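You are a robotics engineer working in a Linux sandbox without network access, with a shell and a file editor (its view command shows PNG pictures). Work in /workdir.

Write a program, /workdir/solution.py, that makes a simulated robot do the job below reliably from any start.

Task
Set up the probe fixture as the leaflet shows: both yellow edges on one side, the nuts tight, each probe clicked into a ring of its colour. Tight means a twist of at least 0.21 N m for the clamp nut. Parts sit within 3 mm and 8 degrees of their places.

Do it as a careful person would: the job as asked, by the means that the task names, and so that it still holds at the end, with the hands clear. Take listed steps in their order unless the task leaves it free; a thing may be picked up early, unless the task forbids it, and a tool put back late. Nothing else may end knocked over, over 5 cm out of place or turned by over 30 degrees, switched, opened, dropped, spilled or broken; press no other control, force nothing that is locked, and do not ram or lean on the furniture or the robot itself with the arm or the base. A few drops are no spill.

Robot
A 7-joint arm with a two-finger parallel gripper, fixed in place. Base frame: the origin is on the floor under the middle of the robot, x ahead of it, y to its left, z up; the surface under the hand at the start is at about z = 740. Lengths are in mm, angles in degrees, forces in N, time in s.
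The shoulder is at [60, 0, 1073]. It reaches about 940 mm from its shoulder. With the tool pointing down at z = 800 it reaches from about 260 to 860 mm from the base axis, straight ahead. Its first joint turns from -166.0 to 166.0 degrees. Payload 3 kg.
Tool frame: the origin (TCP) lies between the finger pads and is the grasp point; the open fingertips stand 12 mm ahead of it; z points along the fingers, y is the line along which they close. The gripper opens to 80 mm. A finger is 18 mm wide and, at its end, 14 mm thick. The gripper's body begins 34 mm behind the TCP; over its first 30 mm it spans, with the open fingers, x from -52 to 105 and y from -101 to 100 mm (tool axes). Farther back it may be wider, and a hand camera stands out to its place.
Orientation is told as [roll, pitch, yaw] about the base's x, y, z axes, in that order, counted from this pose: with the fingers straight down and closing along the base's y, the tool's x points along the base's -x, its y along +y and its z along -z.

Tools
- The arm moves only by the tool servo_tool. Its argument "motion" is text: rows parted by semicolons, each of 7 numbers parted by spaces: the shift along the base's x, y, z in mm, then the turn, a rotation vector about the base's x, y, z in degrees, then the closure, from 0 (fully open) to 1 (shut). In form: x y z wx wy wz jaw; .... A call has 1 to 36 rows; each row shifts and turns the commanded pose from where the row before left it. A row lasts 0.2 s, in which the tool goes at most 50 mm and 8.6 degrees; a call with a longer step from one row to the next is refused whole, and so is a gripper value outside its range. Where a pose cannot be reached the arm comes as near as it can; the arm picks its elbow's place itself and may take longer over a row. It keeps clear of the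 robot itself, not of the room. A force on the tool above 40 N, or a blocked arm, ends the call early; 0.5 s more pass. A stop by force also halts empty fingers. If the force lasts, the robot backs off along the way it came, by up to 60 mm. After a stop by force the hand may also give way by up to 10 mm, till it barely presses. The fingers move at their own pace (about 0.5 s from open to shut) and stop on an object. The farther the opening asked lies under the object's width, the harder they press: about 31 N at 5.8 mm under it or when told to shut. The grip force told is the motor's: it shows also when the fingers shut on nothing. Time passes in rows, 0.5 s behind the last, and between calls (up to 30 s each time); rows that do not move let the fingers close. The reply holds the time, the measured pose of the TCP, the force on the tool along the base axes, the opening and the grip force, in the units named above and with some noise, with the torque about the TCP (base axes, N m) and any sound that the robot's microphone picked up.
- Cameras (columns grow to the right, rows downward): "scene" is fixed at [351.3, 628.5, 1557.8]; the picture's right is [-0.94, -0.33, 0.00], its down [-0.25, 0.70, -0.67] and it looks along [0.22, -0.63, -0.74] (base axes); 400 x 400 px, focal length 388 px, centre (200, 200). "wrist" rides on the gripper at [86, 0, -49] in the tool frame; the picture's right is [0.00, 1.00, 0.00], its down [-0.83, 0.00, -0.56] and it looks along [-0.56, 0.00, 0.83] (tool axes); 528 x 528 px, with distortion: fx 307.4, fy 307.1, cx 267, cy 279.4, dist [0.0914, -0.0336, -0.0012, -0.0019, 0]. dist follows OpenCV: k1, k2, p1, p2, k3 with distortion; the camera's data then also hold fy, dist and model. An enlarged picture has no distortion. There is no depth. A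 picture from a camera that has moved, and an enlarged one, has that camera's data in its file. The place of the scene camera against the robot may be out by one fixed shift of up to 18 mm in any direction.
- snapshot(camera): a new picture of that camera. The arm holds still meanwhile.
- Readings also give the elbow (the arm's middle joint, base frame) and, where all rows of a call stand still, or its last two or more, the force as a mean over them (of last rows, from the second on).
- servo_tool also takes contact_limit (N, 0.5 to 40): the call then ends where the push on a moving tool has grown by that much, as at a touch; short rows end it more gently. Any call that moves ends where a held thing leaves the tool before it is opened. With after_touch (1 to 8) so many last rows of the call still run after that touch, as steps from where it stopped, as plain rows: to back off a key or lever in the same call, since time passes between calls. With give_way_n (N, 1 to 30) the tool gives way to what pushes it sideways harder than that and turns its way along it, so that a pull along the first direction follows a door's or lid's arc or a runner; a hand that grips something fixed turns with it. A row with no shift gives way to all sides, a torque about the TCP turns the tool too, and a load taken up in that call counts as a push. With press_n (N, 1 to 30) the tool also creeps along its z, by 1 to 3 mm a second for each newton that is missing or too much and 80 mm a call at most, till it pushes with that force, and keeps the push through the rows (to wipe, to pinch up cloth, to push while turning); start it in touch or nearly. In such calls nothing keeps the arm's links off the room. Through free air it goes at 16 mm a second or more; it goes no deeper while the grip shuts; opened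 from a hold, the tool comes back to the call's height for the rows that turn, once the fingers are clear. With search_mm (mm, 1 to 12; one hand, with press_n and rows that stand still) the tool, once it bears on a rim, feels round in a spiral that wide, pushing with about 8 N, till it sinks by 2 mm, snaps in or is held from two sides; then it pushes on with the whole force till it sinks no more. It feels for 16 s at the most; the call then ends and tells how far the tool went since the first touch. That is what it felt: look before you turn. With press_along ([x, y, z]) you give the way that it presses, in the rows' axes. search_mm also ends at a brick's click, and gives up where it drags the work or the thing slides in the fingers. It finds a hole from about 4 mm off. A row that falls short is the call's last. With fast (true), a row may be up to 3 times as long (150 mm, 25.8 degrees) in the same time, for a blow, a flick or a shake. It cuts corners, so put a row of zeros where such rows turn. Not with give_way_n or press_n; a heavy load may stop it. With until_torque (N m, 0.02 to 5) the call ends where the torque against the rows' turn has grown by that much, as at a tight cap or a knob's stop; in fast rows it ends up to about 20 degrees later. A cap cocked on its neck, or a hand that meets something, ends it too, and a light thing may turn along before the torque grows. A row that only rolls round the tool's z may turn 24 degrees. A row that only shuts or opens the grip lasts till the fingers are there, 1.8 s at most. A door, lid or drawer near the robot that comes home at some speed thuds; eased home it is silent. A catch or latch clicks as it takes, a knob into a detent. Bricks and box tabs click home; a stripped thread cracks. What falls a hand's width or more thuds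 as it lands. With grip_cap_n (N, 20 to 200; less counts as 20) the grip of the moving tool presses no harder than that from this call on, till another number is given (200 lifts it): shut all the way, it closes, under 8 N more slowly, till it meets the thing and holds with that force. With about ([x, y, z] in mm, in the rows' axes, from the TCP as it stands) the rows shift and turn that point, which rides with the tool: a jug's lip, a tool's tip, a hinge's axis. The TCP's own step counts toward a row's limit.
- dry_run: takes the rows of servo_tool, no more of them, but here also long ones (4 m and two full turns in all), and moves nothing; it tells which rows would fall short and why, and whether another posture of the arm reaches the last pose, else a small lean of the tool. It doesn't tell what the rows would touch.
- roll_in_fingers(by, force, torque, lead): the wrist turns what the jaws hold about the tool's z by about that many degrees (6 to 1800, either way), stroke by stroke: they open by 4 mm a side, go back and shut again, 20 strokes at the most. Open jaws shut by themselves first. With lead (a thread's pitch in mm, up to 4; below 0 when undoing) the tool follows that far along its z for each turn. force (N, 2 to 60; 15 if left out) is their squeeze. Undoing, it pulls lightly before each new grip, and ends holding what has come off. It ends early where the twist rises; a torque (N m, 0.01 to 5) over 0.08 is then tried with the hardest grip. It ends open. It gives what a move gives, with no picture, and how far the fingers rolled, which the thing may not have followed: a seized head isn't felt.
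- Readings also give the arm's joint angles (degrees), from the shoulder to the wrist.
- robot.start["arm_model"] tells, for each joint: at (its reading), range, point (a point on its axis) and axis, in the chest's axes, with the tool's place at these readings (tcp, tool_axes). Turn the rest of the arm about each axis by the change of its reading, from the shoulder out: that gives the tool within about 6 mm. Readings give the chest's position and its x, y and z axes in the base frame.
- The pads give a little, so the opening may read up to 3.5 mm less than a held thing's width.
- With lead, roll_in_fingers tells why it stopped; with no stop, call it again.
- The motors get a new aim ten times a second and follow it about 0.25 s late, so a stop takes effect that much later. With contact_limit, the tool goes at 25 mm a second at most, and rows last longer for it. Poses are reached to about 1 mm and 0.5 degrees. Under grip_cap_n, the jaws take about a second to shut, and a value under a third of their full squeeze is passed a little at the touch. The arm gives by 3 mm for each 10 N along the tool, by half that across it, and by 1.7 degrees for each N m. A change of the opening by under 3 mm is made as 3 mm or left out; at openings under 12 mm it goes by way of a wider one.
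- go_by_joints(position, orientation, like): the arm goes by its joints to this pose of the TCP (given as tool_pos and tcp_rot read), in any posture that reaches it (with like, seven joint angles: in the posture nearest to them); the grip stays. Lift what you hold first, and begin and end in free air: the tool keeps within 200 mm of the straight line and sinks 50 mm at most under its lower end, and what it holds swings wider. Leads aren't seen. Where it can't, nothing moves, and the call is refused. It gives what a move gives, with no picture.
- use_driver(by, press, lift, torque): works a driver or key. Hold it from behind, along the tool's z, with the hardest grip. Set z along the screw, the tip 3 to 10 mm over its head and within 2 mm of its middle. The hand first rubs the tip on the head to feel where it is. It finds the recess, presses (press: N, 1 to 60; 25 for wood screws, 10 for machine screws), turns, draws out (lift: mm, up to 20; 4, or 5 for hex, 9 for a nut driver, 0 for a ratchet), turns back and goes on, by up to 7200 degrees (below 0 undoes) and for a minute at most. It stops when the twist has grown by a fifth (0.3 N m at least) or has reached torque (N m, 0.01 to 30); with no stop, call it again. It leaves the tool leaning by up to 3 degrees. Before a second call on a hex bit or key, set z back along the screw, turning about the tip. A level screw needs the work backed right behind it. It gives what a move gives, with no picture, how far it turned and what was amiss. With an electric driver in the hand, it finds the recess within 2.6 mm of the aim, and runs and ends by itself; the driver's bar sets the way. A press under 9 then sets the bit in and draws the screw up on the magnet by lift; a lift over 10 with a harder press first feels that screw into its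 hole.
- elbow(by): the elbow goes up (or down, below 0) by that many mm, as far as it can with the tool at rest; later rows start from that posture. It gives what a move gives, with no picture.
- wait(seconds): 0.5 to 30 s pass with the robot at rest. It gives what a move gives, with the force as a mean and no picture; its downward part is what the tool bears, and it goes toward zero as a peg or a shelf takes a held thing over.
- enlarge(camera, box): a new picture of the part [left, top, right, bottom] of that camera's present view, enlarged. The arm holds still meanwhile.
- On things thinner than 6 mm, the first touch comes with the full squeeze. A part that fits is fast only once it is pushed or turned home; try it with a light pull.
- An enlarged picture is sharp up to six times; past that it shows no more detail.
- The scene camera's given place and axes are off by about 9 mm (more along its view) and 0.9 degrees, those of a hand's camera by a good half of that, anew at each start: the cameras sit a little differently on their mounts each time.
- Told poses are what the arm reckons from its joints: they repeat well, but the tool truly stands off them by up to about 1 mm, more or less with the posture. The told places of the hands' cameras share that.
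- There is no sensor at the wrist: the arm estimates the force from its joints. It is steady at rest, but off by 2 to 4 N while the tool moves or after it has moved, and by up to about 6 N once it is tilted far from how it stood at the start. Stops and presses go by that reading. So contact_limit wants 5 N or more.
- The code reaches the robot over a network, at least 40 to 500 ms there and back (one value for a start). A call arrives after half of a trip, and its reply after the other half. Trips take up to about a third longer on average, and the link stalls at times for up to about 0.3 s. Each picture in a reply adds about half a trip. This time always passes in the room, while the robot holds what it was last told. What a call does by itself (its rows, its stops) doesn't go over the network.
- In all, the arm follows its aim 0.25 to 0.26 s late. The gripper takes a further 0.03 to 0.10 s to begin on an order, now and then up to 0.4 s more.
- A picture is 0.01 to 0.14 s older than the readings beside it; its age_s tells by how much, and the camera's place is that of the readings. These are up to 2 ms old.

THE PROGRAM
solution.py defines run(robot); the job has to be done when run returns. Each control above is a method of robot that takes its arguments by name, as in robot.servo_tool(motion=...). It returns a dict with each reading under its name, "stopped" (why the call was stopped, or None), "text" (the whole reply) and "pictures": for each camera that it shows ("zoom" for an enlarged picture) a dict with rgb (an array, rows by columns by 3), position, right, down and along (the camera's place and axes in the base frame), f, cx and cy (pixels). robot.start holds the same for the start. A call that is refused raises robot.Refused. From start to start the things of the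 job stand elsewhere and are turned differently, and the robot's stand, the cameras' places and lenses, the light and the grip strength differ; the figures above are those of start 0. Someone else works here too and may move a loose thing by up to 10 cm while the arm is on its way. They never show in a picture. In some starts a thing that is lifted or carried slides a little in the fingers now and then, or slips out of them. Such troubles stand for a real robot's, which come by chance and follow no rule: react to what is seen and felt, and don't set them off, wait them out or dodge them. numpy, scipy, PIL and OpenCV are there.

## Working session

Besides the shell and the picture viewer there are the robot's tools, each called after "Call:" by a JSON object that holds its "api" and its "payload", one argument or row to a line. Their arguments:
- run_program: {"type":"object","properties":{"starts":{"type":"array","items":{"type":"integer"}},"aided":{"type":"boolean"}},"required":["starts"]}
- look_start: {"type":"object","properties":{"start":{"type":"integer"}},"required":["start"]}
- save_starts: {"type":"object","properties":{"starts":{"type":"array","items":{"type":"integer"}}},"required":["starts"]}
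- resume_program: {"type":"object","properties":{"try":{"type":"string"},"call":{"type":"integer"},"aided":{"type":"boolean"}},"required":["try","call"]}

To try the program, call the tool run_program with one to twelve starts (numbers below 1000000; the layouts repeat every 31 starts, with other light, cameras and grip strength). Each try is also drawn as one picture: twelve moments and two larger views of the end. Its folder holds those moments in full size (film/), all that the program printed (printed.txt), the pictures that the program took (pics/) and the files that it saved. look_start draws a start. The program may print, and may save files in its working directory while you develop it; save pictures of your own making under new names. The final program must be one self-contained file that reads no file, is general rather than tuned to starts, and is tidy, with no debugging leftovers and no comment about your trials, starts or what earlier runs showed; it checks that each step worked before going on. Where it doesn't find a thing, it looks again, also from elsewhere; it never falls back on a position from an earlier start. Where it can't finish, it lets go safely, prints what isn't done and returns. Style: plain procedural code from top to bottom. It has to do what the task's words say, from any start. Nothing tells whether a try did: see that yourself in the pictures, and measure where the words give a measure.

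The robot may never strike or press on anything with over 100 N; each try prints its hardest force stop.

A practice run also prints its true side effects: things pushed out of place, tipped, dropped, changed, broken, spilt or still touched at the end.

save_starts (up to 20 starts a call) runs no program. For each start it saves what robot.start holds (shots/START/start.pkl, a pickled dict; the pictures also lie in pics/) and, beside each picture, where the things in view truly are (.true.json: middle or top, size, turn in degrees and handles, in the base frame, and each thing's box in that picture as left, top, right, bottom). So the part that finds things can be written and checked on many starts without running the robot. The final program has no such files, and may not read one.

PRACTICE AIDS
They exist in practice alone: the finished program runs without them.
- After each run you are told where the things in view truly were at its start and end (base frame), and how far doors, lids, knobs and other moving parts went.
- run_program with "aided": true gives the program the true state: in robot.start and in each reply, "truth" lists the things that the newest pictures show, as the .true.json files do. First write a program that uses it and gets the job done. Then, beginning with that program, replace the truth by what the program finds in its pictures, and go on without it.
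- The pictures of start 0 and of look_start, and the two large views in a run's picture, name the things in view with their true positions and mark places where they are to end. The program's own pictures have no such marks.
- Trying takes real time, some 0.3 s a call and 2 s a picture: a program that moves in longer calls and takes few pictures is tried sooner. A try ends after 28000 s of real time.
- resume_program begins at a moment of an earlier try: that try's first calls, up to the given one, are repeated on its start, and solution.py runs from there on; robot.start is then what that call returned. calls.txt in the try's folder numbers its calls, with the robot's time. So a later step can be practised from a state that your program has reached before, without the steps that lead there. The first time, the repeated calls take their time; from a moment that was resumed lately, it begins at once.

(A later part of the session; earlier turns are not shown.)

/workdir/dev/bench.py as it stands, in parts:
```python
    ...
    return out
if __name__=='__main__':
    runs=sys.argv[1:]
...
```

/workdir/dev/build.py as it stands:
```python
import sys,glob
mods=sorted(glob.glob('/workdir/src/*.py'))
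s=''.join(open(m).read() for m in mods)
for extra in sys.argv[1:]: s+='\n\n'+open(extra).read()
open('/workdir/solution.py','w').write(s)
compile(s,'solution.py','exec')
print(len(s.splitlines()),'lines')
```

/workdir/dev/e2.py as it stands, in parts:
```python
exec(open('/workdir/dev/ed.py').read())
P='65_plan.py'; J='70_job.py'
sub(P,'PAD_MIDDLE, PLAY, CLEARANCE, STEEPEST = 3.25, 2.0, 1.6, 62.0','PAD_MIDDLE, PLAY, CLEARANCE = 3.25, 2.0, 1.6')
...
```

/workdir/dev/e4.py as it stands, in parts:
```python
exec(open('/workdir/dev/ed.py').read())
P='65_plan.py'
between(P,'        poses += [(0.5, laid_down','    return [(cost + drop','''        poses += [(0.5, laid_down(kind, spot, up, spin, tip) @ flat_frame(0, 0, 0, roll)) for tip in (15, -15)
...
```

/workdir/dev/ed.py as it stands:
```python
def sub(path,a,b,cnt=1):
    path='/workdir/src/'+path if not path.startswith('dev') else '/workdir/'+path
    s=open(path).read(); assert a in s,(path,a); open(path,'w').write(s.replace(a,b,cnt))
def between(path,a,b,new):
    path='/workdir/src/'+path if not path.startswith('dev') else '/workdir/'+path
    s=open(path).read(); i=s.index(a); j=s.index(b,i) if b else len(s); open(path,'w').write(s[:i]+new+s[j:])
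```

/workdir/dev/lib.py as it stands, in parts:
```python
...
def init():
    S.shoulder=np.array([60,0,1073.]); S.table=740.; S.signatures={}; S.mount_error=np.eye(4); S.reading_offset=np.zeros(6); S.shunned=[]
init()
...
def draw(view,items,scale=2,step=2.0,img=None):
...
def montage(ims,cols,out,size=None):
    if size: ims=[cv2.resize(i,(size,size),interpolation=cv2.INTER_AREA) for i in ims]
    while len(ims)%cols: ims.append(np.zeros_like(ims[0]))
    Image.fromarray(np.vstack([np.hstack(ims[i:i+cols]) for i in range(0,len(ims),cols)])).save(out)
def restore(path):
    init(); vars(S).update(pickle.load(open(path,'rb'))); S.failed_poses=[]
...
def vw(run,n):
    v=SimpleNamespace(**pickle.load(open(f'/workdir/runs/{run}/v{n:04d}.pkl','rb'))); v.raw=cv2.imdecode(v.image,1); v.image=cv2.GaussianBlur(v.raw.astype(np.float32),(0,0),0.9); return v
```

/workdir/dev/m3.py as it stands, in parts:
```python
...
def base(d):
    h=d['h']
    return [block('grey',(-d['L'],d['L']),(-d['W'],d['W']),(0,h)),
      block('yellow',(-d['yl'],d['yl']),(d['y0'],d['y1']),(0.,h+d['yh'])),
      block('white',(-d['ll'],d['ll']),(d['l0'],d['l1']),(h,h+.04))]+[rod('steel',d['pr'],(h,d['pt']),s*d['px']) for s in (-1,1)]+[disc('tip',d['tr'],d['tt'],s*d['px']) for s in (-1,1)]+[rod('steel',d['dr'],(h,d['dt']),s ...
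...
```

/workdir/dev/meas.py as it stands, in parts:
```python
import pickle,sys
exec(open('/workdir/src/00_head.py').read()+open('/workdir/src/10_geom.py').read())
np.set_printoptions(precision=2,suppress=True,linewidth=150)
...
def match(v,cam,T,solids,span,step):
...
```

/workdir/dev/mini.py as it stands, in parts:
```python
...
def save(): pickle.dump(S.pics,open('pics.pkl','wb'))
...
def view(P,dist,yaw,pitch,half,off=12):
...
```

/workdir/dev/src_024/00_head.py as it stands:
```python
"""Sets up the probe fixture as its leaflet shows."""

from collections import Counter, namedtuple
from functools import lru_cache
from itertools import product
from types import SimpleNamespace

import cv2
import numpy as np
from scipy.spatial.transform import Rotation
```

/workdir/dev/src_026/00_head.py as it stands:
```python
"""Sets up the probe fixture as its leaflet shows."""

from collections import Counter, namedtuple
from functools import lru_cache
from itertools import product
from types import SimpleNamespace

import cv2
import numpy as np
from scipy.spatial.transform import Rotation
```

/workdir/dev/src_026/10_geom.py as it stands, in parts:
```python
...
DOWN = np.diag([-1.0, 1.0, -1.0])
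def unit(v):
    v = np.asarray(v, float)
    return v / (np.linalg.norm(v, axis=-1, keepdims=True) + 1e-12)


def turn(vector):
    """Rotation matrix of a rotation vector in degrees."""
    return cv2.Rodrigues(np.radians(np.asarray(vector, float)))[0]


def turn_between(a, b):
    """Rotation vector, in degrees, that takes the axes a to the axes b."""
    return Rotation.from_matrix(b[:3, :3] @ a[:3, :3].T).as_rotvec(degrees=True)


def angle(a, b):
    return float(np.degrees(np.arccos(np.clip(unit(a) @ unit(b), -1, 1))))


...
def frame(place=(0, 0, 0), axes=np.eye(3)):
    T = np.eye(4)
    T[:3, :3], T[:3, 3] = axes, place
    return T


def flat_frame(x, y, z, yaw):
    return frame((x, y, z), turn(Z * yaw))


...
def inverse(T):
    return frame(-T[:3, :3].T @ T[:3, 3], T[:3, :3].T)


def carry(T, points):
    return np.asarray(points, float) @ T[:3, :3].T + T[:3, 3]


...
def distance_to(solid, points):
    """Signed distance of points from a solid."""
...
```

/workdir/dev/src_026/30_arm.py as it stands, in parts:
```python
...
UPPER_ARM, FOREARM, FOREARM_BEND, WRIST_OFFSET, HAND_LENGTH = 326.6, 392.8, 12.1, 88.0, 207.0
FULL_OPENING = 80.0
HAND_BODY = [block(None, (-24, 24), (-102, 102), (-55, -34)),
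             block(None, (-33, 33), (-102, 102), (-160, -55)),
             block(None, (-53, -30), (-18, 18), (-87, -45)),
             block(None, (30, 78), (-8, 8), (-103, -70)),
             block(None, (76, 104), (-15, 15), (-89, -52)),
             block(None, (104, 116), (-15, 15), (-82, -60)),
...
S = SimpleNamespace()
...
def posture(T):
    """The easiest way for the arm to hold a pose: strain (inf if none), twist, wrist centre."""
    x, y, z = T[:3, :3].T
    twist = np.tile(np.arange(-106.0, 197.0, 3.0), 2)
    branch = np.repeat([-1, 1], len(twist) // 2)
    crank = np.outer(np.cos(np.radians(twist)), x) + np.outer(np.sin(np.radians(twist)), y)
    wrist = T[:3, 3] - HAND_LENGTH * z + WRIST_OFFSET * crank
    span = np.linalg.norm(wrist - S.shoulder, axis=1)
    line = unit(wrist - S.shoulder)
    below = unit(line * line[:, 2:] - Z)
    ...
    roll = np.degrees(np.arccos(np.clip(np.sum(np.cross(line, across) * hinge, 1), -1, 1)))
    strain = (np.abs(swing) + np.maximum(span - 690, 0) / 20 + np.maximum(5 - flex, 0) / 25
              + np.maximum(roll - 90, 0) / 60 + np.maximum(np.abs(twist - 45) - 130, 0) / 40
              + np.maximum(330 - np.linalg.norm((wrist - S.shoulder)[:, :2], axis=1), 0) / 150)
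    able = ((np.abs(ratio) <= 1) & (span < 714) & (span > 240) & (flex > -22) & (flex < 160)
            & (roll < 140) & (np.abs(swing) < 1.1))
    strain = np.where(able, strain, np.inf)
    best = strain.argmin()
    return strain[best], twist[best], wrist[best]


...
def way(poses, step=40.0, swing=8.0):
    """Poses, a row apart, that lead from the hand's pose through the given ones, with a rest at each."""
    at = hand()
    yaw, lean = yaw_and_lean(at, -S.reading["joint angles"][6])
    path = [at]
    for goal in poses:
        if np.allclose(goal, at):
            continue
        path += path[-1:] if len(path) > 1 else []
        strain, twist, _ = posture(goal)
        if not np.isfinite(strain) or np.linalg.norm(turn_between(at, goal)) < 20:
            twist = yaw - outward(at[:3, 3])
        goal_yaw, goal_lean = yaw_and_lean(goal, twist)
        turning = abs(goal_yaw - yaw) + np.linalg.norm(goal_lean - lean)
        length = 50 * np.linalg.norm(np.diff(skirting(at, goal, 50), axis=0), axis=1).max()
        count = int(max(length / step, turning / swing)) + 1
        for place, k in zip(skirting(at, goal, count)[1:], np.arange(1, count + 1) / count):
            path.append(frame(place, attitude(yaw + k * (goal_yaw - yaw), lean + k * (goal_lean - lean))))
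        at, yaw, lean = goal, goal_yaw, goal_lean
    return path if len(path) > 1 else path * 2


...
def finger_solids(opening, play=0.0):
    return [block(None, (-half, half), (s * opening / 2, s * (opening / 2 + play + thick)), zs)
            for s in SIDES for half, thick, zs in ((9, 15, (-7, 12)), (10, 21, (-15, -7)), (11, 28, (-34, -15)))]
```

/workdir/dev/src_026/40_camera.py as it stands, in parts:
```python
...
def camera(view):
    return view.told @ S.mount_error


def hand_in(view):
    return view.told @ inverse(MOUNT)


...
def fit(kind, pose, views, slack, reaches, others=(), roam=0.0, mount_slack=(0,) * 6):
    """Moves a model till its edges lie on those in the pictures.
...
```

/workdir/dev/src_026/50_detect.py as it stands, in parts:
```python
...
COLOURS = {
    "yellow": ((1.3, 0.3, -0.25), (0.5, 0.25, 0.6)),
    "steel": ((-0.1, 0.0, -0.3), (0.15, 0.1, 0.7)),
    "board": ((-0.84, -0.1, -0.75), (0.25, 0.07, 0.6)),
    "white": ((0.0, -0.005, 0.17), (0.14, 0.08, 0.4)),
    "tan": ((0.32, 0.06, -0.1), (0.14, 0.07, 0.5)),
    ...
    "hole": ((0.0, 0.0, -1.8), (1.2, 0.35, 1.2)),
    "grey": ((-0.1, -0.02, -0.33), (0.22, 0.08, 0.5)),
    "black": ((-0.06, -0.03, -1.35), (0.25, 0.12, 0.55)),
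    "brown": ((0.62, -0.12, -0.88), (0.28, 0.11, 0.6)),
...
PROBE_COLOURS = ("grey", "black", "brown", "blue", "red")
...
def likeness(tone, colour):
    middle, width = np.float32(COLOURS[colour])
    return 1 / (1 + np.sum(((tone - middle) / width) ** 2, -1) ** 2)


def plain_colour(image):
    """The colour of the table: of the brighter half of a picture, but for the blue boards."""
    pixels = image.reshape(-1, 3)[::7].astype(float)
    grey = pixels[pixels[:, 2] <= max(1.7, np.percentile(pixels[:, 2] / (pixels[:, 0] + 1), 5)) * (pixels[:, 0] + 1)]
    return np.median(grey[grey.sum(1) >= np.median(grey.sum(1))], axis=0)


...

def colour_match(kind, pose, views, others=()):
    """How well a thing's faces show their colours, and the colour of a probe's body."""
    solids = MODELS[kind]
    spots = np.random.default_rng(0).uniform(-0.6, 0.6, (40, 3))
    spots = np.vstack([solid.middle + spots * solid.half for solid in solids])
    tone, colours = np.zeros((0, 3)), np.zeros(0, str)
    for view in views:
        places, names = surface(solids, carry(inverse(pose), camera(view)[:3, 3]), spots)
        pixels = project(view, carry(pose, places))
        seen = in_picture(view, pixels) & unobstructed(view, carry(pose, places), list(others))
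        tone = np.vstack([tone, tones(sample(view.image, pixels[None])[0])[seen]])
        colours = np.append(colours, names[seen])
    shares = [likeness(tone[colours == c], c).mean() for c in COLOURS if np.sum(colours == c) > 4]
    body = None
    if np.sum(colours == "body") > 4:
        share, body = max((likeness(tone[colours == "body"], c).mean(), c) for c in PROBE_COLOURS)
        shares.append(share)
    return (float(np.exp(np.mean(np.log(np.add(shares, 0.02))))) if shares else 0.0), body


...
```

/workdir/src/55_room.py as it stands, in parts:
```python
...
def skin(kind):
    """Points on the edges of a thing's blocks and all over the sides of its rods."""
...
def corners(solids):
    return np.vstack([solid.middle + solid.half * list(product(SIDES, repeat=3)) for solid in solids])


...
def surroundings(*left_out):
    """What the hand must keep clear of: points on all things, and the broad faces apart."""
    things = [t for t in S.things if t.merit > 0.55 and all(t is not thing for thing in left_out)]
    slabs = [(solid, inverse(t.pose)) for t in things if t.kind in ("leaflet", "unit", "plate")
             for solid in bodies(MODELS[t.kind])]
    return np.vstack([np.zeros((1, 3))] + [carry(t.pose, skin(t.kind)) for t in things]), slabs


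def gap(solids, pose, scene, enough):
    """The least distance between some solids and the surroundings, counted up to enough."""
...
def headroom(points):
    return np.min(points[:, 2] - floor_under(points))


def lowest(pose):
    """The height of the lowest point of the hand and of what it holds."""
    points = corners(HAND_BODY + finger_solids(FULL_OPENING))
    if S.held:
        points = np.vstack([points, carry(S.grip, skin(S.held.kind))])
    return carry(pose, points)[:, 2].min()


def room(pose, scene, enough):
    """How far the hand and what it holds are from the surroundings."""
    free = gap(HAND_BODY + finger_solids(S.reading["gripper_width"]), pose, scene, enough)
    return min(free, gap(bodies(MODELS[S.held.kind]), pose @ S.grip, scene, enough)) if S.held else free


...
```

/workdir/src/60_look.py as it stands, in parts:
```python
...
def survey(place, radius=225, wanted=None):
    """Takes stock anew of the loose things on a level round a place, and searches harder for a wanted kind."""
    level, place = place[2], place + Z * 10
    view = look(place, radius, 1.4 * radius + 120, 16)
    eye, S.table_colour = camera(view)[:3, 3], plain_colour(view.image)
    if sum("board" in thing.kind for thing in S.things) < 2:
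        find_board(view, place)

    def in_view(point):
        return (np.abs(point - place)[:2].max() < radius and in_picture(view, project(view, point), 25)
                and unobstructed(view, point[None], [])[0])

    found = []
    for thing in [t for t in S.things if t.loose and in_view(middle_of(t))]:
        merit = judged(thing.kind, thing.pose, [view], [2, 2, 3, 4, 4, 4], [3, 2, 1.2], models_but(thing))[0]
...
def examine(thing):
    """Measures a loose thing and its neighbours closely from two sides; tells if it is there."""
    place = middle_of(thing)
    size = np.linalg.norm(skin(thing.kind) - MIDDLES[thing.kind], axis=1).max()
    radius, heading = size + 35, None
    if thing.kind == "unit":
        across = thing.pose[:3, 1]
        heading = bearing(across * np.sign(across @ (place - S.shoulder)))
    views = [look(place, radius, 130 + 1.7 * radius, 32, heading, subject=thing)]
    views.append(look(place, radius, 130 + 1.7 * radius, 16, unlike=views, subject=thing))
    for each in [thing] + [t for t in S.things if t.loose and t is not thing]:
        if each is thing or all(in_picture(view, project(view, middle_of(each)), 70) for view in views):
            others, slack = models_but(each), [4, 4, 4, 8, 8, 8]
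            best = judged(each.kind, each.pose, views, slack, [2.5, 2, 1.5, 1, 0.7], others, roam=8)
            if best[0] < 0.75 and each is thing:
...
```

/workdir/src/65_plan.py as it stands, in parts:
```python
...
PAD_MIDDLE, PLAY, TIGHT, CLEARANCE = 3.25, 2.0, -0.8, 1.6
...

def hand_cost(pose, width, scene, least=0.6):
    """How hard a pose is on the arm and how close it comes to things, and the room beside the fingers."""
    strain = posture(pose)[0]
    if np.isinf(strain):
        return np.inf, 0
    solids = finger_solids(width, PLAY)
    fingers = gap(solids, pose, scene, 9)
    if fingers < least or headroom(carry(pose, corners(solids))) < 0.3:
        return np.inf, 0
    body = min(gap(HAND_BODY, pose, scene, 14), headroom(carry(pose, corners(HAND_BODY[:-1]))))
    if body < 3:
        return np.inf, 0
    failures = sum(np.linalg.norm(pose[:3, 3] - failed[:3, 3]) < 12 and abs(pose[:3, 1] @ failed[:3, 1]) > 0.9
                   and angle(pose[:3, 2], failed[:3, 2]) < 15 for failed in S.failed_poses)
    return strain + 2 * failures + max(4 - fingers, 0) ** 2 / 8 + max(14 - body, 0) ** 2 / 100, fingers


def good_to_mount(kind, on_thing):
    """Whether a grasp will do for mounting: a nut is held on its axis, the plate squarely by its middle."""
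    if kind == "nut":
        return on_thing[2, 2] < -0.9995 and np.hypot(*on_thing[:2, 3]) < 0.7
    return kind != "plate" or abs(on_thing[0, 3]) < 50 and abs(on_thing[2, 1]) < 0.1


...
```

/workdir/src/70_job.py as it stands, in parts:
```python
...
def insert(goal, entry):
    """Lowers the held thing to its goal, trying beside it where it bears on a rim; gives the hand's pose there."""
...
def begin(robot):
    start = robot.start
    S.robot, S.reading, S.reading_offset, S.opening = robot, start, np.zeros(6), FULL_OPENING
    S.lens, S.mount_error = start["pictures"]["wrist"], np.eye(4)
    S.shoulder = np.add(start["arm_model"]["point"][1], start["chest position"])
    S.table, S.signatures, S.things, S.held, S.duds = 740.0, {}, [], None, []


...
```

```bash
cd /workdir && python - <<'E'
import sys; sys.path.insert(0,'dev')
from ed import *
sub('30_arm.py','strain (inf if none), twist, wrist centre."""','strain (inf if none), twist, places of wrist and elbow."""')
sub('30_arm.py','return strain[best], twist[best], wrist[best]','return strain[best], twist[best], wrist[best], wrist[best] - FOREARM * forearm[best]')
sub('30_arm.py','strain, twist, _ = posture(goal)','strain, twist = posture(goal)[:2]')
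E
cat > dev/t29.py <<'E'
exec(open('/workdir/dev/lib.py').read())
import re
rows_=[]
def parse(p,z,yaw):
    z=unit(np.array(z.split(),float)); h=turn(Z*float(yaw))@X; x=unit(h-Z*(h@z)/z[2])
    return frame(np.array(p.split(),float),np.column_stack([x,np.cross(z,x),z]))
def seg(points,a,b):
    t=np.clip((points-a)@(b-a)/((b-a)@(b-a)),0,1); d=np.linalg.norm(points-a-t[:,None]*(b-a),axis=1); k=d.argmin(); return d[k],t[k],points[k]
for d in sorted(glob.glob('runs/02[4-7]_start*')):
    run=os.path.basename(d); states=sorted(glob.glob(d+'/s*.pkl'))
    if not os.path.exists(d+'/log.txt'): continue
    for line in open(d+'/log.txt'):
        m=re.match(r'\[(\d+)\] pick (\w+) .* hand \[(.*?)\] z\[(.*?)\] yaw(\S+) ->  \[(.*?)\] z\[(.*?)\] yaw(\S+)',line)
        if not m: continue
        n=int(m[1]); restore([s for s in states if int(s[-8:-4])<n][-1]); B=S.base.pose
        pts=np.vstack([carry(t.pose,skin(t.kind)) for t in S.things if not t.loose])
        for w,g in (('pick',m.group(3,4,5)),('goal',m.group(6,7,8))):
            T=B@parse(*g); st,tw,wr,el=posture(T)
            dist,t,p=seg(pts,wr,el)
            rows_.append((dist,run,n,m[2],w,round(t,2),carry(inverse(B),p).round(),carry(inverse(B),wr).round(),carry(inverse(B),el).round(),tw,round(st,2)))
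for r in sorted(rows_,key=lambda r:r[0])[:25]: print(round(r[0]),*r[1:])
print(len(rows_))
E
python dev/t29.py
```

```text
101 025_start1 623 probe pick 0.0 [344. -40.  28.] [352. -47. 128.] [ 174. -264.  403.] 122.0 0.4
103 026_start22 195 plate pick 0.0 [-87.   4. 108.] [-106.   34.  205.] [   7. -283.  407.] -94.0 1.27
103 026_start22 183 plate pick 0.0 [-87.   4. 108.] [-106.   34.  205.] [   8. -283.  407.] -94.0 1.26
104 024_start4 255 tube pick 0.0 [-90.   1. 108.] [-108.    7.  210.] [  -2. -279.  458.] 149.0 0.03
104 025_start22 184 plate pick 0.0 [-87.   4. 108.] [-107.   34.  206.] [   6. -283.  408.] -94.0 1.24
110 027_start5 510 probe pick 0.0 [ 95.  11. 111.] [140.  60. 199.] [  47. -210.  469.] 44.0 0.0
112 026_start5 542 probe pick 0.0 [ 95.  11. 111.] [140.  61. 200.] [  44. -210.  468.] 44.0 0.01
114 026_start12 229 plate pick 0.0 [-90.   1. 108.] [-146.   24.  204.] [ -20. -295.  396.] 89.0 1.2
114 027_start12 249 plate pick 0.0 [-90.   1. 108.] [-147.   23.  204.] [ -21. -295.  397.] 89.0 1.18
115 026_start23 651 probe pick 0.0 [ 97.   9. 111.] [138.  42. 213.] [  57. -205.  508.] 47.0 0.06
119 024_start29 246 plate pick 0.0 [-90.   1. 108.] [-140.   19.  214.] [ -22. -291.  424.] 71.0 0.78
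121 027_start12 411 nut pick 0.0 [ 90.   1. 108.] [163.  30. 201.] [ 146. -259.  467.] 2.0 0.02
122 025_start4 270 plate pick 0.0 [-90.   1. 108.] [-158.   16.  209.] [ -28. -295.  411.] 80.0 0.99
124 025_start19 262 plate pick 0.0 [-90.   1. 108.] [-159.   15.  209.] [ -20. -299.  400.] 80.0 1.16
124 024_start4 364 plate pick 0.0 [-90.   1. 108.] [-159.   16.  209.] [ -30. -296.  409.] 80.0 1.05
125 025_start4 625 probe pick 0.0 [ 97.   9. 111.] [155.  51. 213.] [ 137. -259.  453.] 47.0 0.01
128 026_start23 323 probe pick 0.0 [100.   3. 111.] [144.   7. 231.] [  78. -223.  541.] 8.0 0.01
132 027_start16 310 nut pick 0.0 [279.   8.  28.] [279.   1. 160.] [ 124. -240.  429.] 164.0 0.02
133 025_start3 274 nut pick 0.0 [ 90.   1. 108.] [151.  11. 225.] [  93. -218.  539.] 5.0 0.01
134 027_start8 634 probe pick 0.0 [100.   3. 111.] [191.  13. 209.] [ 106. -221.  512.] 53.0 0.01
135 027_start17 322 probe pick 0.0 [100.  -0. 111.] [198.   4. 205.] [ 238. -237.  512.] -58.0 0.36
136 024_start0 272 nut pick 0.0 [ 90.   1. 108.] [148.  23. 229.] [  79. -222.  528.] -49.0 0.02
136 026_start0 392 nut pick 0.0 [ 90.   1. 108.] [148.  24. 229.] [  80. -222.  528.] -49.0 0.02
136 025_start0 268 nut pick 0.0 [ 90.   1. 108.] [149.  22. 229.] [  79. -223.  528.] -49.0 0.02
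137 024_start29 460 probe pick 0.0 [375.  11.  28.] [365.  -6. 163.] [ 256. -276.  427.] 98.0 0.02
1354
```

```bash
cd /workdir && cat > solution.py <<'E'
import pickle
from PIL import Image
def run(robot):
    s=robot.start
    print({k:v for k,v in s.items() if k not in('pictures','truth','text','arm_model')})
    Image.fromarray(robot.snapshot(camera='scene')['pictures']['scene']['rgb']).save('scene.png')
    Image.fromarray(robot.enlarge(camera='scene',box=[100,50,350,300])['pictures']['zoom']['rgb']).save('zoom.png')
E
```

```text
(no output)
```

Call:
{"api": "resume_program", "payload": {
  "try": "027_start8",
  "call": 640,
  "aided": true
}}

```text
start 8: the program ran to its end; ended at 1305 s after 2 calls; force stops 0; side effects: none; picture: runs/028_start8/film.png
truly, at the start (base frame, mm): nest jaw middle [491.0, 258.0, 750.0], turned -172.0 degrees; spacer tube middle [523.0, 395.0, 783.0], turned -135.0 degrees; nest jaw middle [591.0, 318.0, 758.0], turned -1.0 degrees; spacer tube middle [671.0, 329.0, 783.0], turned -134.0 degrees; master unit middle [624.0, 175.0, 777.0], turned 100.0 degrees; probe plate middle [755.0, 285.0, 765.0], turned -90.0 degrees; clamp nut middle [790.0, -322.0, 756.0], turned 128.0 degrees; clamp nut middle [675.0, -250.0, 756.0], turned 54.0 degrees; brown probe middle [582.0, -290.0, 754.0], turned 11.0 degrees; black probe middle [497.0, -219.0, 746.0], turned -135.0 degrees; grey probe middle [611.0, -311.0, 754.0], turned 77.0 degrees; brown probe middle [549.0, -378.0, 754.0], turned -8.0 degrees; black probe middle [676.0, -355.0, 754.0], turned -11.0 degrees; grey probe middle [553.0, -413.0, 754.0], turned -43.0 degrees; red probe middle [660.0, -405.0, 754.0], turned 77.0 degrees; blue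 probe middle [666.0, -292.0, 754.0], turned 45.0 degrees
truly, at the end (base frame, mm): nest jaw middle [620.0, -73.0, 764.0], turned -90.0 degrees; spacer tube middle [620.0, -111.0, 789.0], turned 75.0 degrees; probe plate middle [620.0, -25.0, 829.0], turned -90.0 degrees; brown probe middle [549.0, -378.0, 754.0], turned -8.0 degrees; black probe middle [676.0, -355.0, 754.0], turned -11.0 degrees; red probe middle [660.0, -405.0, 754.0], turned 77.0 degrees; blue probe middle [666.0, -292.0, 754.0], turned 45.0 degrees; probe kit board middle [660.0, -335.0, 754.0], turned -90.0 degrees; fixture base middle [620.0, -25.0, 794.0], turned -90.0 degrees; probe fixture leaflet middle [923.0, -11.0, 873.0], turned -92.0 degrees
{'stopped': None, 't': 1304.0, 'tool_pos': [679.2, -335.5, 803.5], 'tcp_rot': [0.3, 45.2, 78.9], 'contact_force': [-0.1, 0.2, -0.5], 'ft_torque': [0.07, -0.13, 0.16], 'gripper_width': 22.4, 'finger_force': 0.1, 'joint angles': [15.4, 60.8, -44.3, 93.3, -12.9, 36.4, -78.7], 'elbow': [368.9, 25.0, 1175.0], "joints allow a turn about the tool's z of": [230.0, -150.0], 'chest position': [0.1, -0.0, 1073.0], 'chest axes': [[1.0, 0.0, 0.0], [0.0, 1.0, 0.0], [0.0, 0.0, 1.0]]}
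```

```bash
cd /workdir; python dev/build.py dev/log.py; cat > dev/t30.py <<'E'
exec(open('/workdir/dev/lib.py').read())
restore('runs/027_start8/s0628.pkl'); B=S.base.pose
T=frame([679.2,-335.5,803.5],Rotation.from_euler('xyz',[0.3,45.2,78.9],degrees=True).as_matrix()@DOWN)
print(posture(T), carry(inverse(B),[368.9,25,1175]))
x,y,z=T[:3,:3].T; tw=78.7
wr=T[:3,3]-HAND_LENGTH*z+88*(np.cos(np.radians(tw))*x+np.sin(np.radians(tw))*y); print(wr,carry(inverse(B),wr))
el=np.array([368.9,25,1175])
pts=np.vstack([carry(t.pose,skin(t.kind)) for t in S.things if not t.loose])
t=np.clip((pts-wr)@(el-wr)/((el-wr)@(el-wr)),0,1); d=np.linalg.norm(pts-wr-t[:,None]*(el-wr),axis=1); k=d.argmin(); print(d[k],t[k],carry(inverse(B),pts[k]))
E
python dev/t30.py
```

```text
1892 lines
(np.float64(0.039801305301828904), np.float64(56.0), array([ 630.33, -211.29,  984.54]), array([ 390.37, -111.59, 1279.12])) [ -48.79 -250.89  435.57]
[ 621.58 -186.57  961.91] [161.79   2.62 222.48]
127.48863264808519 0.0 [100.     0.07 111.  ]
```

View /workdir/runs/028_start8/zoom.png

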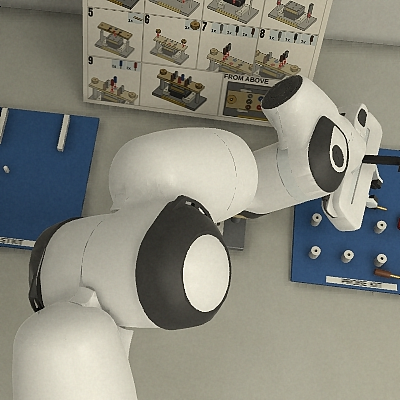

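```bash
cd /workdir && python - <<'E'
import sys; sys.path.insert(0,'dev')
from ed import *
sub('30_arm.py','strain (inf if none), twist, places of wrist and elbow."""','its strain (inf if there is none) and the last joint\'s twist."""')
sub('30_arm.py','return strain[best], twist[best], wrist[best], wrist[best] - FOREARM * forearm[best]','return strain[best], twist[best]')
sub('30_arm.py','strain, twist = posture(goal)[:2]','strain, twist = posture(goal)')
sub('30_arm.py','FULL_OPENING = 80.0','WRIST_RADIUS, WRIST_BULGE, FULL_OPENING = 58.0, 75.0, 80.0')
sub('55_room.py','def lowest(pose):','''def wrist_gap(pose, twist, scene):
    """How far the arm's wrist, with the bulge at its side, stays from things when it stands near a twist."""
    balls = np.vstack([carry(pose @ flat_frame(0, 0, -HAND_LENGTH, twist + off),
                             [(WRIST_OFFSET, 0, 0), (WRIST_OFFSET, WRIST_BULGE, 0)]) for off in (-25, 0, 25)])
    points, slabs = scene
    gaps = [distance_to(slab, carry(back, balls)).min() for slab, back in slabs]
    return min(*gaps, cdist(points, balls).min(), balls[:, 2].min() - S.table) - WRIST_RADIUS


def lowest(pose):''')
sub('00_head.py','from scipy.spatial.transform','from scipy.spatial.distance import cdist\nfrom scipy.spatial.transform')
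E
python - <<'E'
s=open('/workdir/dev/t29.py').read()
i=s.index('            T=B@parse')
s=s[:i]+'''            T=B@parse(*g); st,tw=posture(T); sc=surroundings()
            rows_.append((wrist_gap(T,tw,sc),run,n,m[2],w,g,tw,round(st,2)))
for r in sorted(rows_,key=lambda r:r[0])[:30]: print(round(r[0]),*r[1:])
print(len(rows_))
'''
open('/workdir/dev/t29.py','w').write(s)
E
python dev/t29.py; ls runs/027_start10/v00[0-4]*
```

```text
-34 027_start8 634 probe pick ('310.5  60.5  24.5', ' 0.69 -0.14 -0.71', '-11.1') 53.0 0.01
-28 026_start23 651 probe pick ('259.5  50.2  24.4', ' 0.63 -0.33 -0.71', '-27.5') 47.0 0.06
-12 025_start4 625 probe pick ('277.5  56.6  24.4', ' 0.62 -0.34 -0.7 ', '-28.3') 47.0 0.01
-4 025_start1 623 probe pick ('391.5 148.5  24.3', ' 0.41  0.62 -0.67', '56.7') 122.0 0.4
9 024_start29 460 probe pick ('393.6 168.6  24.5', ' 0.44  0.55 -0.71', '51.6') 98.0 0.02
17 027_start14 670 probe pick ('323.8  42.8  24.5', ' 0.53 -0.45 -0.72', '-40.7') 38.0 0.05
21 027_start12 349 nut pick ('337.2  57.8  24.5', ' 0.48 -0.15 -0.86', '162.9') -106.0 0.94
30 026_start22 195 plate pick ('-207.3  132.1   29.5', '-0.5   0.05 -0.86', '174.7') -94.0 1.27
30 026_start22 183 plate pick ('-207.3  131.9   29.7', '-0.5   0.05 -0.86', '174.7') -94.0 1.26
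30 025_start22 184 plate pick ('-207.1  132.3   30. ', '-0.5   0.05 -0.86', '174.4') -94.0 1.24
32 025_start4 466 probe pick ('395.5  66.1  24.4', ' 0.69 -0.18 -0.7 ', '-14.6') 56.0 0.08
36 027_start12 249 plate pick ('-233.8  138.3   31.9', '-0.39  0.14 -0.91', '7.5') 89.0 1.18
36 026_start12 229 plate pick ('-233.3  139.6   32. ', '-0.39  0.14 -0.91', '7.6') 89.0 1.2
38 027_start12 411 nut pick ('170.6 168.1  23.5', ' 0.01  0.26 -0.97', '-91.8') 2.0 0.02
41 027_start5 510 probe pick ('171.8 185.5  15.5', '-0.06  0.25 -0.97', '-75.7') 44.0 0.0
43 026_start5 542 probe pick ('171.4 185.7  15.5', '-0.06  0.24 -0.97', '-75.6') 44.0 0.01
45 027_start16 468 probe pick ('252.9  26.9  22.8', ' 0.12  0.07 -0.99', '31.0') 140.0 0.01
46 024_start4 255 tube pick ('-139.7  113.7   14.7', ' 0.02  0.13 -0.99', '83.0') 149.0 0.03
47 025_start4 270 plate pick ('-231.2  133.2   31.2', '-0.27  0.16 -0.95', '4.6') 80.0 0.99
47 027_start18 539 probe pick ('364.3 155.8  24.5', ' 0.4   0.31 -0.86', '38.3') 131.0 0.88
48 025_start19 262 plate pick ('-235.6  129.5   31.3', '-0.27  0.15 -0.95', '6.5') 80.0 1.16
49 024_start4 364 plate pick ('-231.2  133.6   31.2', '-0.26  0.16 -0.95', '4.9') 80.0 1.05
49 025_start7 389 probe pick ('257.  -11.2  22.6', ' 0.12 -0.02 -0.99', '-10.1') 95.0 0.02
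50 024_start21 564 probe pick ('211.9 100.   22.7', ' 0.14 -0.02 -0.99', '-8.8') 80.0 0.03
51 026_start23 480 probe pick ('171.5 -19.1  13.9', ' 0.04 -0.01 -1.  ', '-13.9') 92.0 0.01
52 025_start21 579 probe pick ('207.  103.4  22.7', ' 0.13 -0.02 -0.99', '-7.8') 83.0 0.02
53 025_start3 274 nut pick ('181.4  98.1  20.2', ' 0.1  -0.   -0.99', '-91.4') 5.0 0.01
55 024_start29 246 plate pick ('-193.1  138.5   30.7', '-0.13  0.18 -0.98', '-0.3') 71.0 0.78
59 027_start10 894 probe pick ('223.5 -14.3  21.8', ' 0.01 -0.02 -1.  ', '-52.7') 59.0 0.0
60 027_start16 310 nut pick ('372.7 154.8  25.1', ' 0.31  0.4  -0.86', '48.8') 164.0 0.02
1354
runs/027_start10/v0003.pkl
runs/027_start10/v0006.pkl
runs/027_start10/v0009.pkl
runs/027_start10/v0012.pkl
runs/027_start10/v0015.pkl
runs/027_start10/v0018.pkl
runs/027_start10/v0019.pkl
runs/027_start10/v0022.pkl
runs/027_start10/v0025.pkl
runs/027_start10/v0028.pkl
runs/027_start10/v0031.pkl
runs/027_start10/v0034.pkl
runs/027_start10/v0037.pkl
runs/027_start10/v0040.pkl
runs/027_start10/v0043.pkl
runs/027_start10/v0046.pkl
runs/027_start10/v0049.pkl
```

```bash
cd /workdir && python - <<'E'
import sys; sys.path.insert(0,'dev')
from ed import *
between('65_plan.py','def hand_cost','def good_to_mount','''def hand_cost(pose, width, scene, least=0.6):
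    """How hard a pose is on the arm and how close it comes to things, and the room beside the fingers."""
    strain, twist = posture(pose)
    if np.isinf(strain):
        return np.inf, 0
    solids = finger_solids(width, PLAY)
    fingers = gap(solids, pose, scene, 9)
    if fingers < least or headroom(carry(pose, corners(solids))) < 0.3:
        return np.inf, 0
    body = min(gap(HAND_BODY, pose, scene, 14), headroom(carry(pose, corners(HAND_BODY[:-1]))),
               wrist_gap(pose, twist, scene) + 5)
    if body < 3:
        return np.inf, 0
    failures = sum(np.linalg.norm(pose[:3, 3] - failed[:3, 3]) < 12 and abs(pose[:3, 1] @ failed[:3, 1]) > 0.9
                   and angle(pose[:3, 2], failed[:3, 2]) < 15 for failed in S.failed_poses)
    return strain + 2 * failures + max(4 - fingers, 0) ** 2 / 8 + max(14 - body, 0) ** 2 / 100, fingers


''')
sub('55_room.py','''    """How far the hand and what it holds are from the surroundings."""
    free = gap(HAND_BODY + finger_solids(S.reading["gripper_width"]), pose, scene, enough)
''','''    """How far the wrist, the hand and what it holds are from the surroundings."""
    free = min(gap(HAND_BODY + finger_solids(S.reading["gripper_width"]), pose, scene, enough),
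               wrist_gap(pose, posture(pose)[1], scene))
''')
sub('50_detect.py','''        share, body = max((likeness(tone[colours == "body"], c).mean(), c) for c in PROBE_COLOURS)
        shares.append(share)
''','''        body = body_colour(tone[colours == "body"])
        shares.append(likeness(tone[colours == "body"], body).mean())
''')
sub('50_detect.py','def colour_match(','''def body_colour(tone):
    """The colour of a probe's body, told by its darker part, where there is no sheen."""
    dull = np.median(tone[tone[:, 2] <= np.median(tone[:, 2])], axis=0)
    return min(PROBE_COLOURS, key=lambda colour: np.linalg.norm((dull - COLOURS[colour][0]) * [2, 4, 1]))


def colour_match(''')
sub('50_detect.py','"grey": ((-0.1, -0.02, -0.33)','"grey": ((-0.1, -0.02, -0.27)')
sub('50_detect.py','"black": ((-0.06, -0.03, -1.35)','"black": ((-0.06, -0.03, -1.28)')
sub('60_look.py','''    eye, S.table_colour = camera(view)[:3, 3], plain_colour(view.image)
''','''    eye, S.table_colour = camera(view)[:3, 3], plain_colour(view.image)
    S.lights.append((place, S.table_colour))
''')
sub('60_look.py','''    radius, heading = size + 35, None
''','''    radius, heading = size + 35, None
    S.table_colour = min(S.lights, key=lambda light: np.linalg.norm(light[0] - place))[1]
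''')
sub('70_job.py','S.table, S.signatures, S.things, S.held, S.duds = 740.0, {}, [], None, []','S.table, S.signatures, S.things, S.held, S.duds, S.lights = 740.0, {}, [], None, [], []')
sub('dev/lib.py','S.shunned=[]','S.shunned=[]; S.lights=[]')
E
cat > dev/t31.py <<'E'
exec(open('/workdir/dev/lib.py').read())
def cal(run,first,verbose=True):
    ns=sorted(int(f[-8:-4]) for f in glob.glob(f'runs/{run}/v*.pkl')); ns=[n for n in ns if n>=first][:5]
    V=[vw(run,n) for n in ns]; init(); S.things=[]
    restore(sorted(glob.glob(f'runs/{run}/s*.pkl'))[0]); pose=S.base.pose; S.mount_error=np.eye(4); S.table=740
    pose=pose.copy(); pose[2,3]=740
    pose,score=fit('base',pose,[V[0]],[8,8,.1,0,0,3],[5,3,2,2],roam=15)
    overview,views=V[0],V[1:]; slack=[8,8,5,0,0,2]
    def rep(w,s): 
        if verbose: print(w,round(s,2),pose[:3,3],S.mount_error[:3,3],turn_between(np.eye(4),S.mount_error))
    rep('first',score)
    for roam, reaches in ((18, [3, 2]), (5, [2, 1.5, 1, 1])):
        pose, s = fit("base", pose, views, slack, reaches, roam=roam, mount_slack=[4, 4, 4, 0.5, 0.5, 0.5]); rep('roam',s)
    for reach in (2.5, 1, 1):
        _, pads = fit("pads", hand_in(overview), [overview], [0] * 6, [reach, 0.7 * reach, 0.7],mount_slack=[4, 4, 4, 0, 0, 0]); rep('pads',pads)
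        pose, s = fit("base", pose, views, slack, [2, 1.2, 1], mount_slack=[0, 0, 0, 0.5, 0.5, 0.5]); rep('base',s)
    return V,pose
if __name__=='__main__':
    V,pose=cal('027_start10',0); ims=[draw(v,[('base',pose),('pads',hand_in(v),(0,255,0))],1.2) for v in V]
    V,pose=cal('027_start10',28); ims+=[draw(V[0],[('base',pose),('pads',hand_in(V[0]),(0,255,0))],1.2)]
    montage(ims,3,'/tmp/m.png')
E
python dev/t31.py
```

```text
first 0.56 [518.42 417.87 739.96] [0. 0. 0.] [0. 0. 0.]
roam 0.51 [525.78 420.37 725.78] [0.97 2.66 5.96] [ 1.03 -0.03 -0.54]
roam 0.54 [525.63 420.73 727.99] [0.79 5.76 4.29] [ 1.33  0.   -0.55]
pads 0.22 [525.63 420.73 727.99] [0.22 5.55 2.39] [ 1.33  0.   -0.55]
base 0.54 [525.49 420.74 729.11] [0.22 5.55 2.39] [ 1.15  0.12 -0.67]
pads 0.23 [525.49 420.74 729.11] [-0.22  5.33  2.1 ] [ 1.15  0.12 -0.67]
base 0.54 [525.5  420.73 729.29] [-0.22  5.33  2.1 ] [ 1.08  0.21 -0.75]
pads 0.23 [525.5  420.73 729.29] [-0.47  5.24  2.11] [ 1.08  0.21 -0.75]
base 0.54 [525.52 420.73 729.29] [-0.47  5.24  2.11] [ 1.07  0.27 -0.8 ]
first 0.7 [526.23 409.72 739.97] [0. 0. 0.] [0. 0. 0.]
roam 0.44 [527.74 418.82 720.5 ] [ 4.23 -4.74 12.09] [ 0.6  -0.84  0.23]
roam 0.51 [527.77 418.99 722.44] [ 5.23 -3.15  8.79] [ 0.51 -0.98  0.16]
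pads 0.42 [527.77 418.99 722.44] [ 4.8  -0.8   8.92] [ 0.51 -0.98  0.16]
base 0.41 [527.64 419.72 723.31] [ 4.8  -0.8   8.92] [ 0.39 -0.88  0.08]
pads 0.41 [527.64 419.72 723.31] [ 4.85 -0.78  9.28] [ 0.39 -0.88  0.08]
base 0.43 [527.77 420.07 723.37] [ 4.85 -0.78  9.28] [ 0.34 -0.8  -0.1 ]
pads 0.42 [527.77 420.07 723.37] [ 4.83 -0.73  9.56] [ 0.34 -0.8  -0.1 ]
base 0.43 [528.16 419.82 723.51] [ 4.83 -0.73  9.56] [ 0.29 -0.73 -0.47]
```

View /tmp/m.png

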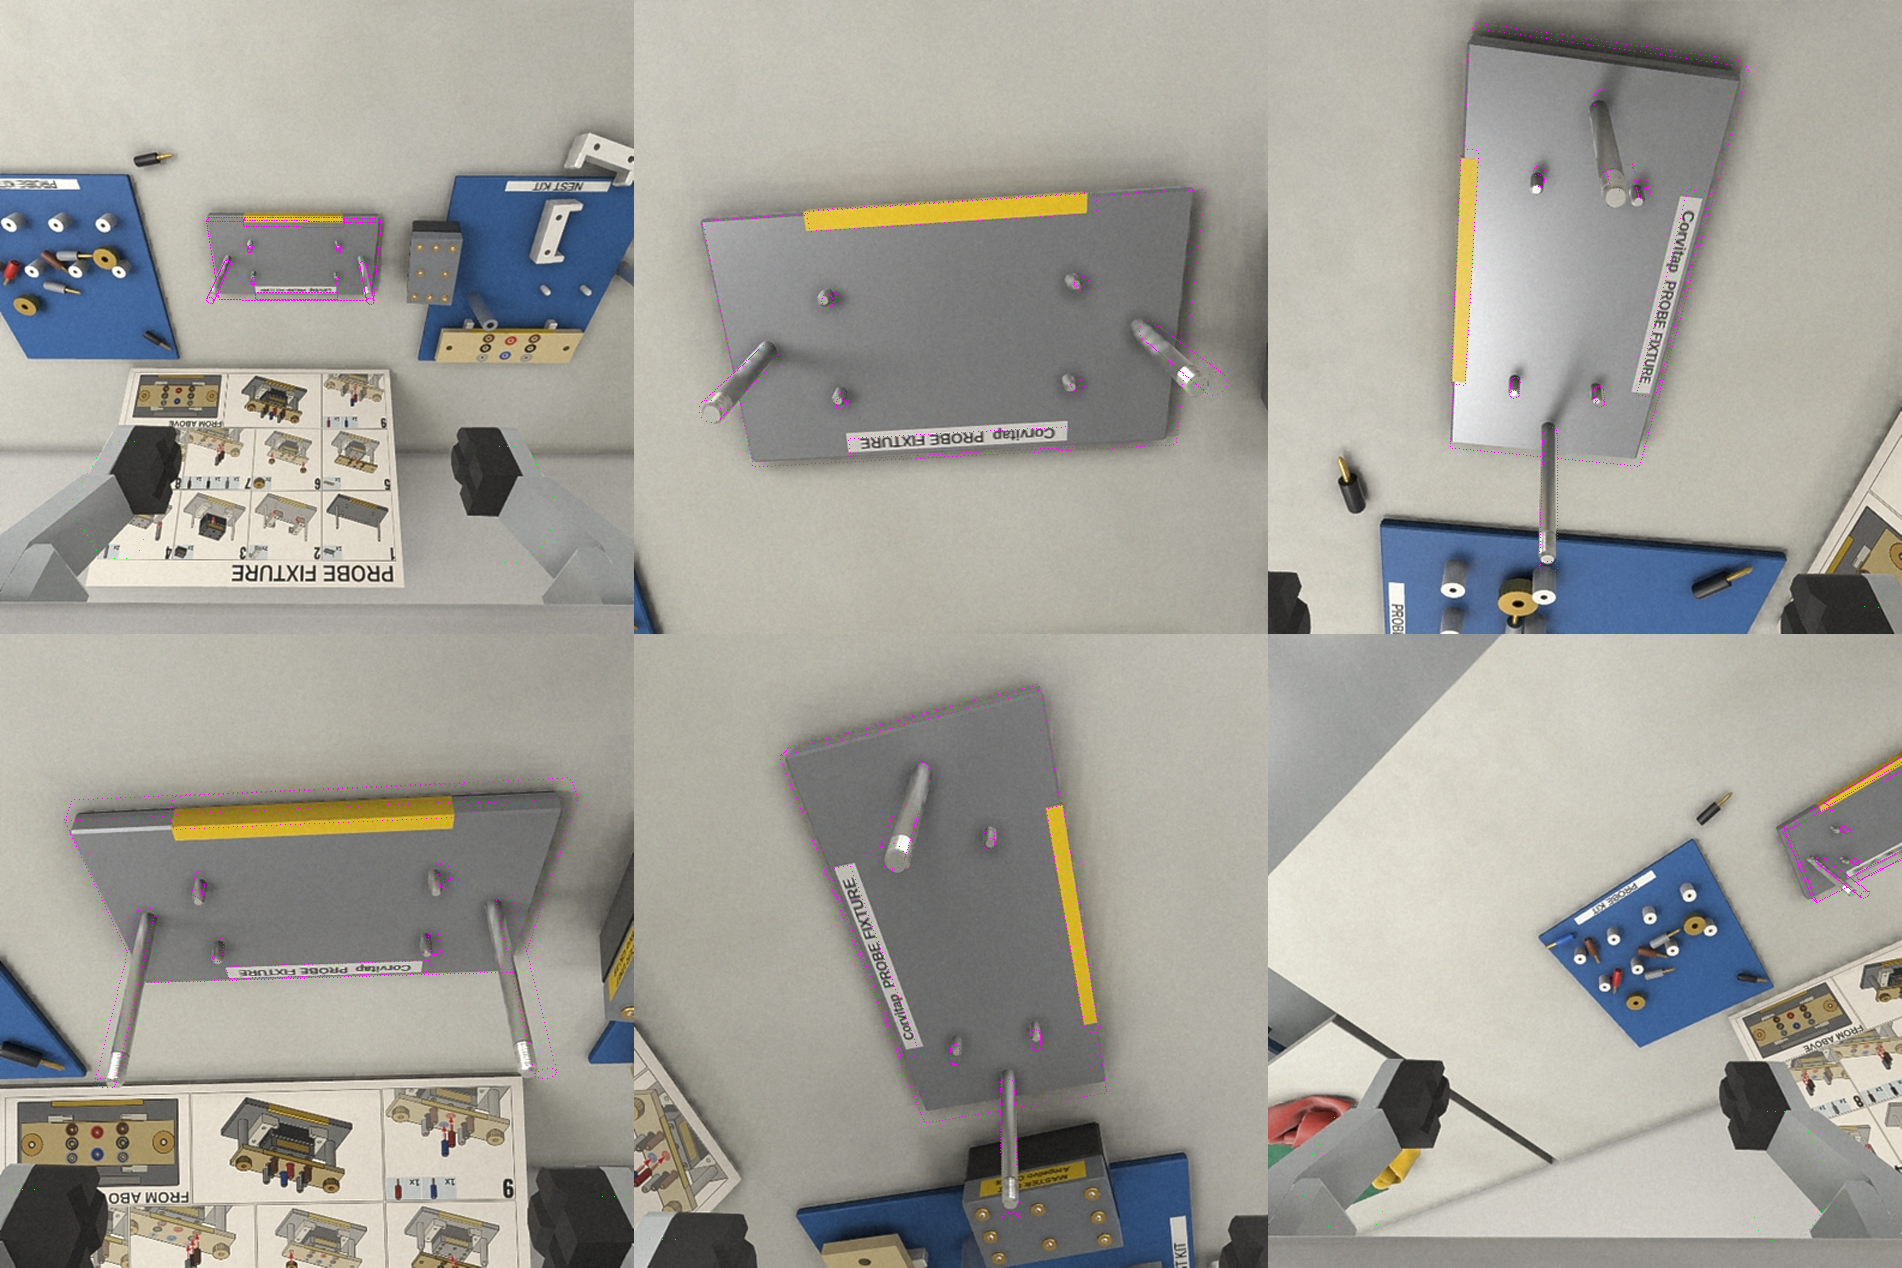

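```bash
cd /workdir && cat > dev/t32.py <<'E'
exec(open('/workdir/dev/lib.py').read())
def seek_pads(view):
    found=[]
    for depth in range(-20,21,5):
        S.mount_error=frame(Z*depth)
        score=fit('pads',hand_in(view),[view],[0]*6,[1.5,1,0.7],roam=12,mount_slack=[6,6,3,0,0,0])[1]
        found.append((score,S.mount_error))
    return found
for d in sorted(glob.glob('runs/02[67]_start*')):
    run=os.path.basename(d); ns=sorted(int(f[-8:-4]) for f in glob.glob(f'runs/{run}/v*.pkl'))
    restore(sorted(glob.glob(f'runs/{run}/s*.pkl'))[0]); M=S.mount_error; t=time.time()
    f=seek_pads(vw(run,ns[0])); b=max(f,key=lambda x:x[0])
    print(run,M[:3,3],turn_between(np.eye(4),M),'|',round(b[0],2),b[1][:3,3],np.array([x[0] for x in f]),round(time.time()-t,1))
E
python dev/t32.py
```

```text
026_start0 [ 1.18 -2.07 -1.39] [-0.07  0.05 -0.07] | 0.9 [ 1.37 -1.96 -1.43] [0.56 0.61 0.65 0.54 0.9  0.38 0.47 0.51 0.34] 0.1
026_start12 [-2.93  1.21 10.  ] [-0.38  0.19 -0.34] | 0.87 [-2.34  1.67  9.73] [0.32 0.34 0.46 0.6  0.57 0.56 0.87 0.51 0.62] 0.1
026_start2 [-3.33  1.82  5.05] [0.25 0.07 0.24] | 0.9 [-3.51  1.51  5.2 ] [0.48 0.55 0.67 0.62 0.5  0.9  0.61 0.36 0.48] 0.1
026_start22 [ 1.86 -5.61 11.67] [-0.   -0.12  0.02] | 0.84 [ 1.53 -5.61 11.63] [0.52 0.65 0.51 0.39 0.47 0.71 0.84 0.62 0.68] 0.1
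026_start23 [ 2.32 -1.19 -5.23] [-0.19 -0.31  0.55] | 0.92 [ 1.33 -1.1  -5.38] [0.6  0.59 0.55 0.92 0.57 0.44 0.4  0.29 0.37] 0.1
026_start5 [ 0.61 -1.07 -2.48] [-0.28  0.1   0.34] | 0.8 [ 0.53 -0.67 -2.6 ] [0.5  0.61 0.73 0.64 0.8  0.43 0.45 0.44 0.46] 0.1
027_start10 [  0.67   5.61 -12.93] [-0.01 -0.05 -0.14] | 0.91 [  0.66   5.84 -13.02] [0.48 0.91 0.91 0.5  0.47 0.5  0.3  0.48 0.32] 0.1
027_start12 [-2.73  1.05 10.  ] [-0.38  0.11 -0.26] | 0.86 [-2.34  1.54  9.72] [0.42 0.39 0.46 0.55 0.52 0.59 0.86 0.4  0.69] 0.1
027_start14 [-4.3   1.54  1.77] [-0.53  0.01 -0.24] | 0.88 [-4.1   2.28  1.37] [0.55 0.53 0.63 0.66 0.88 0.57 0.33 0.29 0.28] 0.1
027_start16 [ 2.53  2.08 -1.5 ] [-0.48  0.03  0.7 ] | 0.8 [ 2.15  2.77 -1.84] [0.43 0.61 0.7  0.48 0.8  0.5  0.41 0.35 0.4 ] 0.1
027_start17 [4.47 0.63 7.11] [ 0.29  0.31 -0.23] | 0.89 [5.16 0.21 7.35] [0.43 0.52 0.43 0.57 0.69 0.89 0.89 0.51 0.4 ] 0.1
027_start18 [-0.78  5.96 -8.58] [-0.04  0.35 -0.31] | 0.92 [ 0.21  5.94 -8.63] [0.74 0.5  0.92 0.62 0.47 0.42 0.41 0.43 0.44] 0.1
027_start5 [ 0.71 -1.09 -2.48] [-0.29  0.06  0.36] | 0.84 [ 0.56 -0.65 -2.67] [0.51 0.6  0.74 0.65 0.84 0.43 0.47 0.43 0.45] 0.1
027_start8 [ -2.24  -3.91 -11.31] [-0.67  0.33  0.14] | 0.96 [ -1.64  -2.62 -11.86] [0.65 0.58 0.96 0.54 0.51 0.44 0.3  0.34 0.25] 0.1
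```

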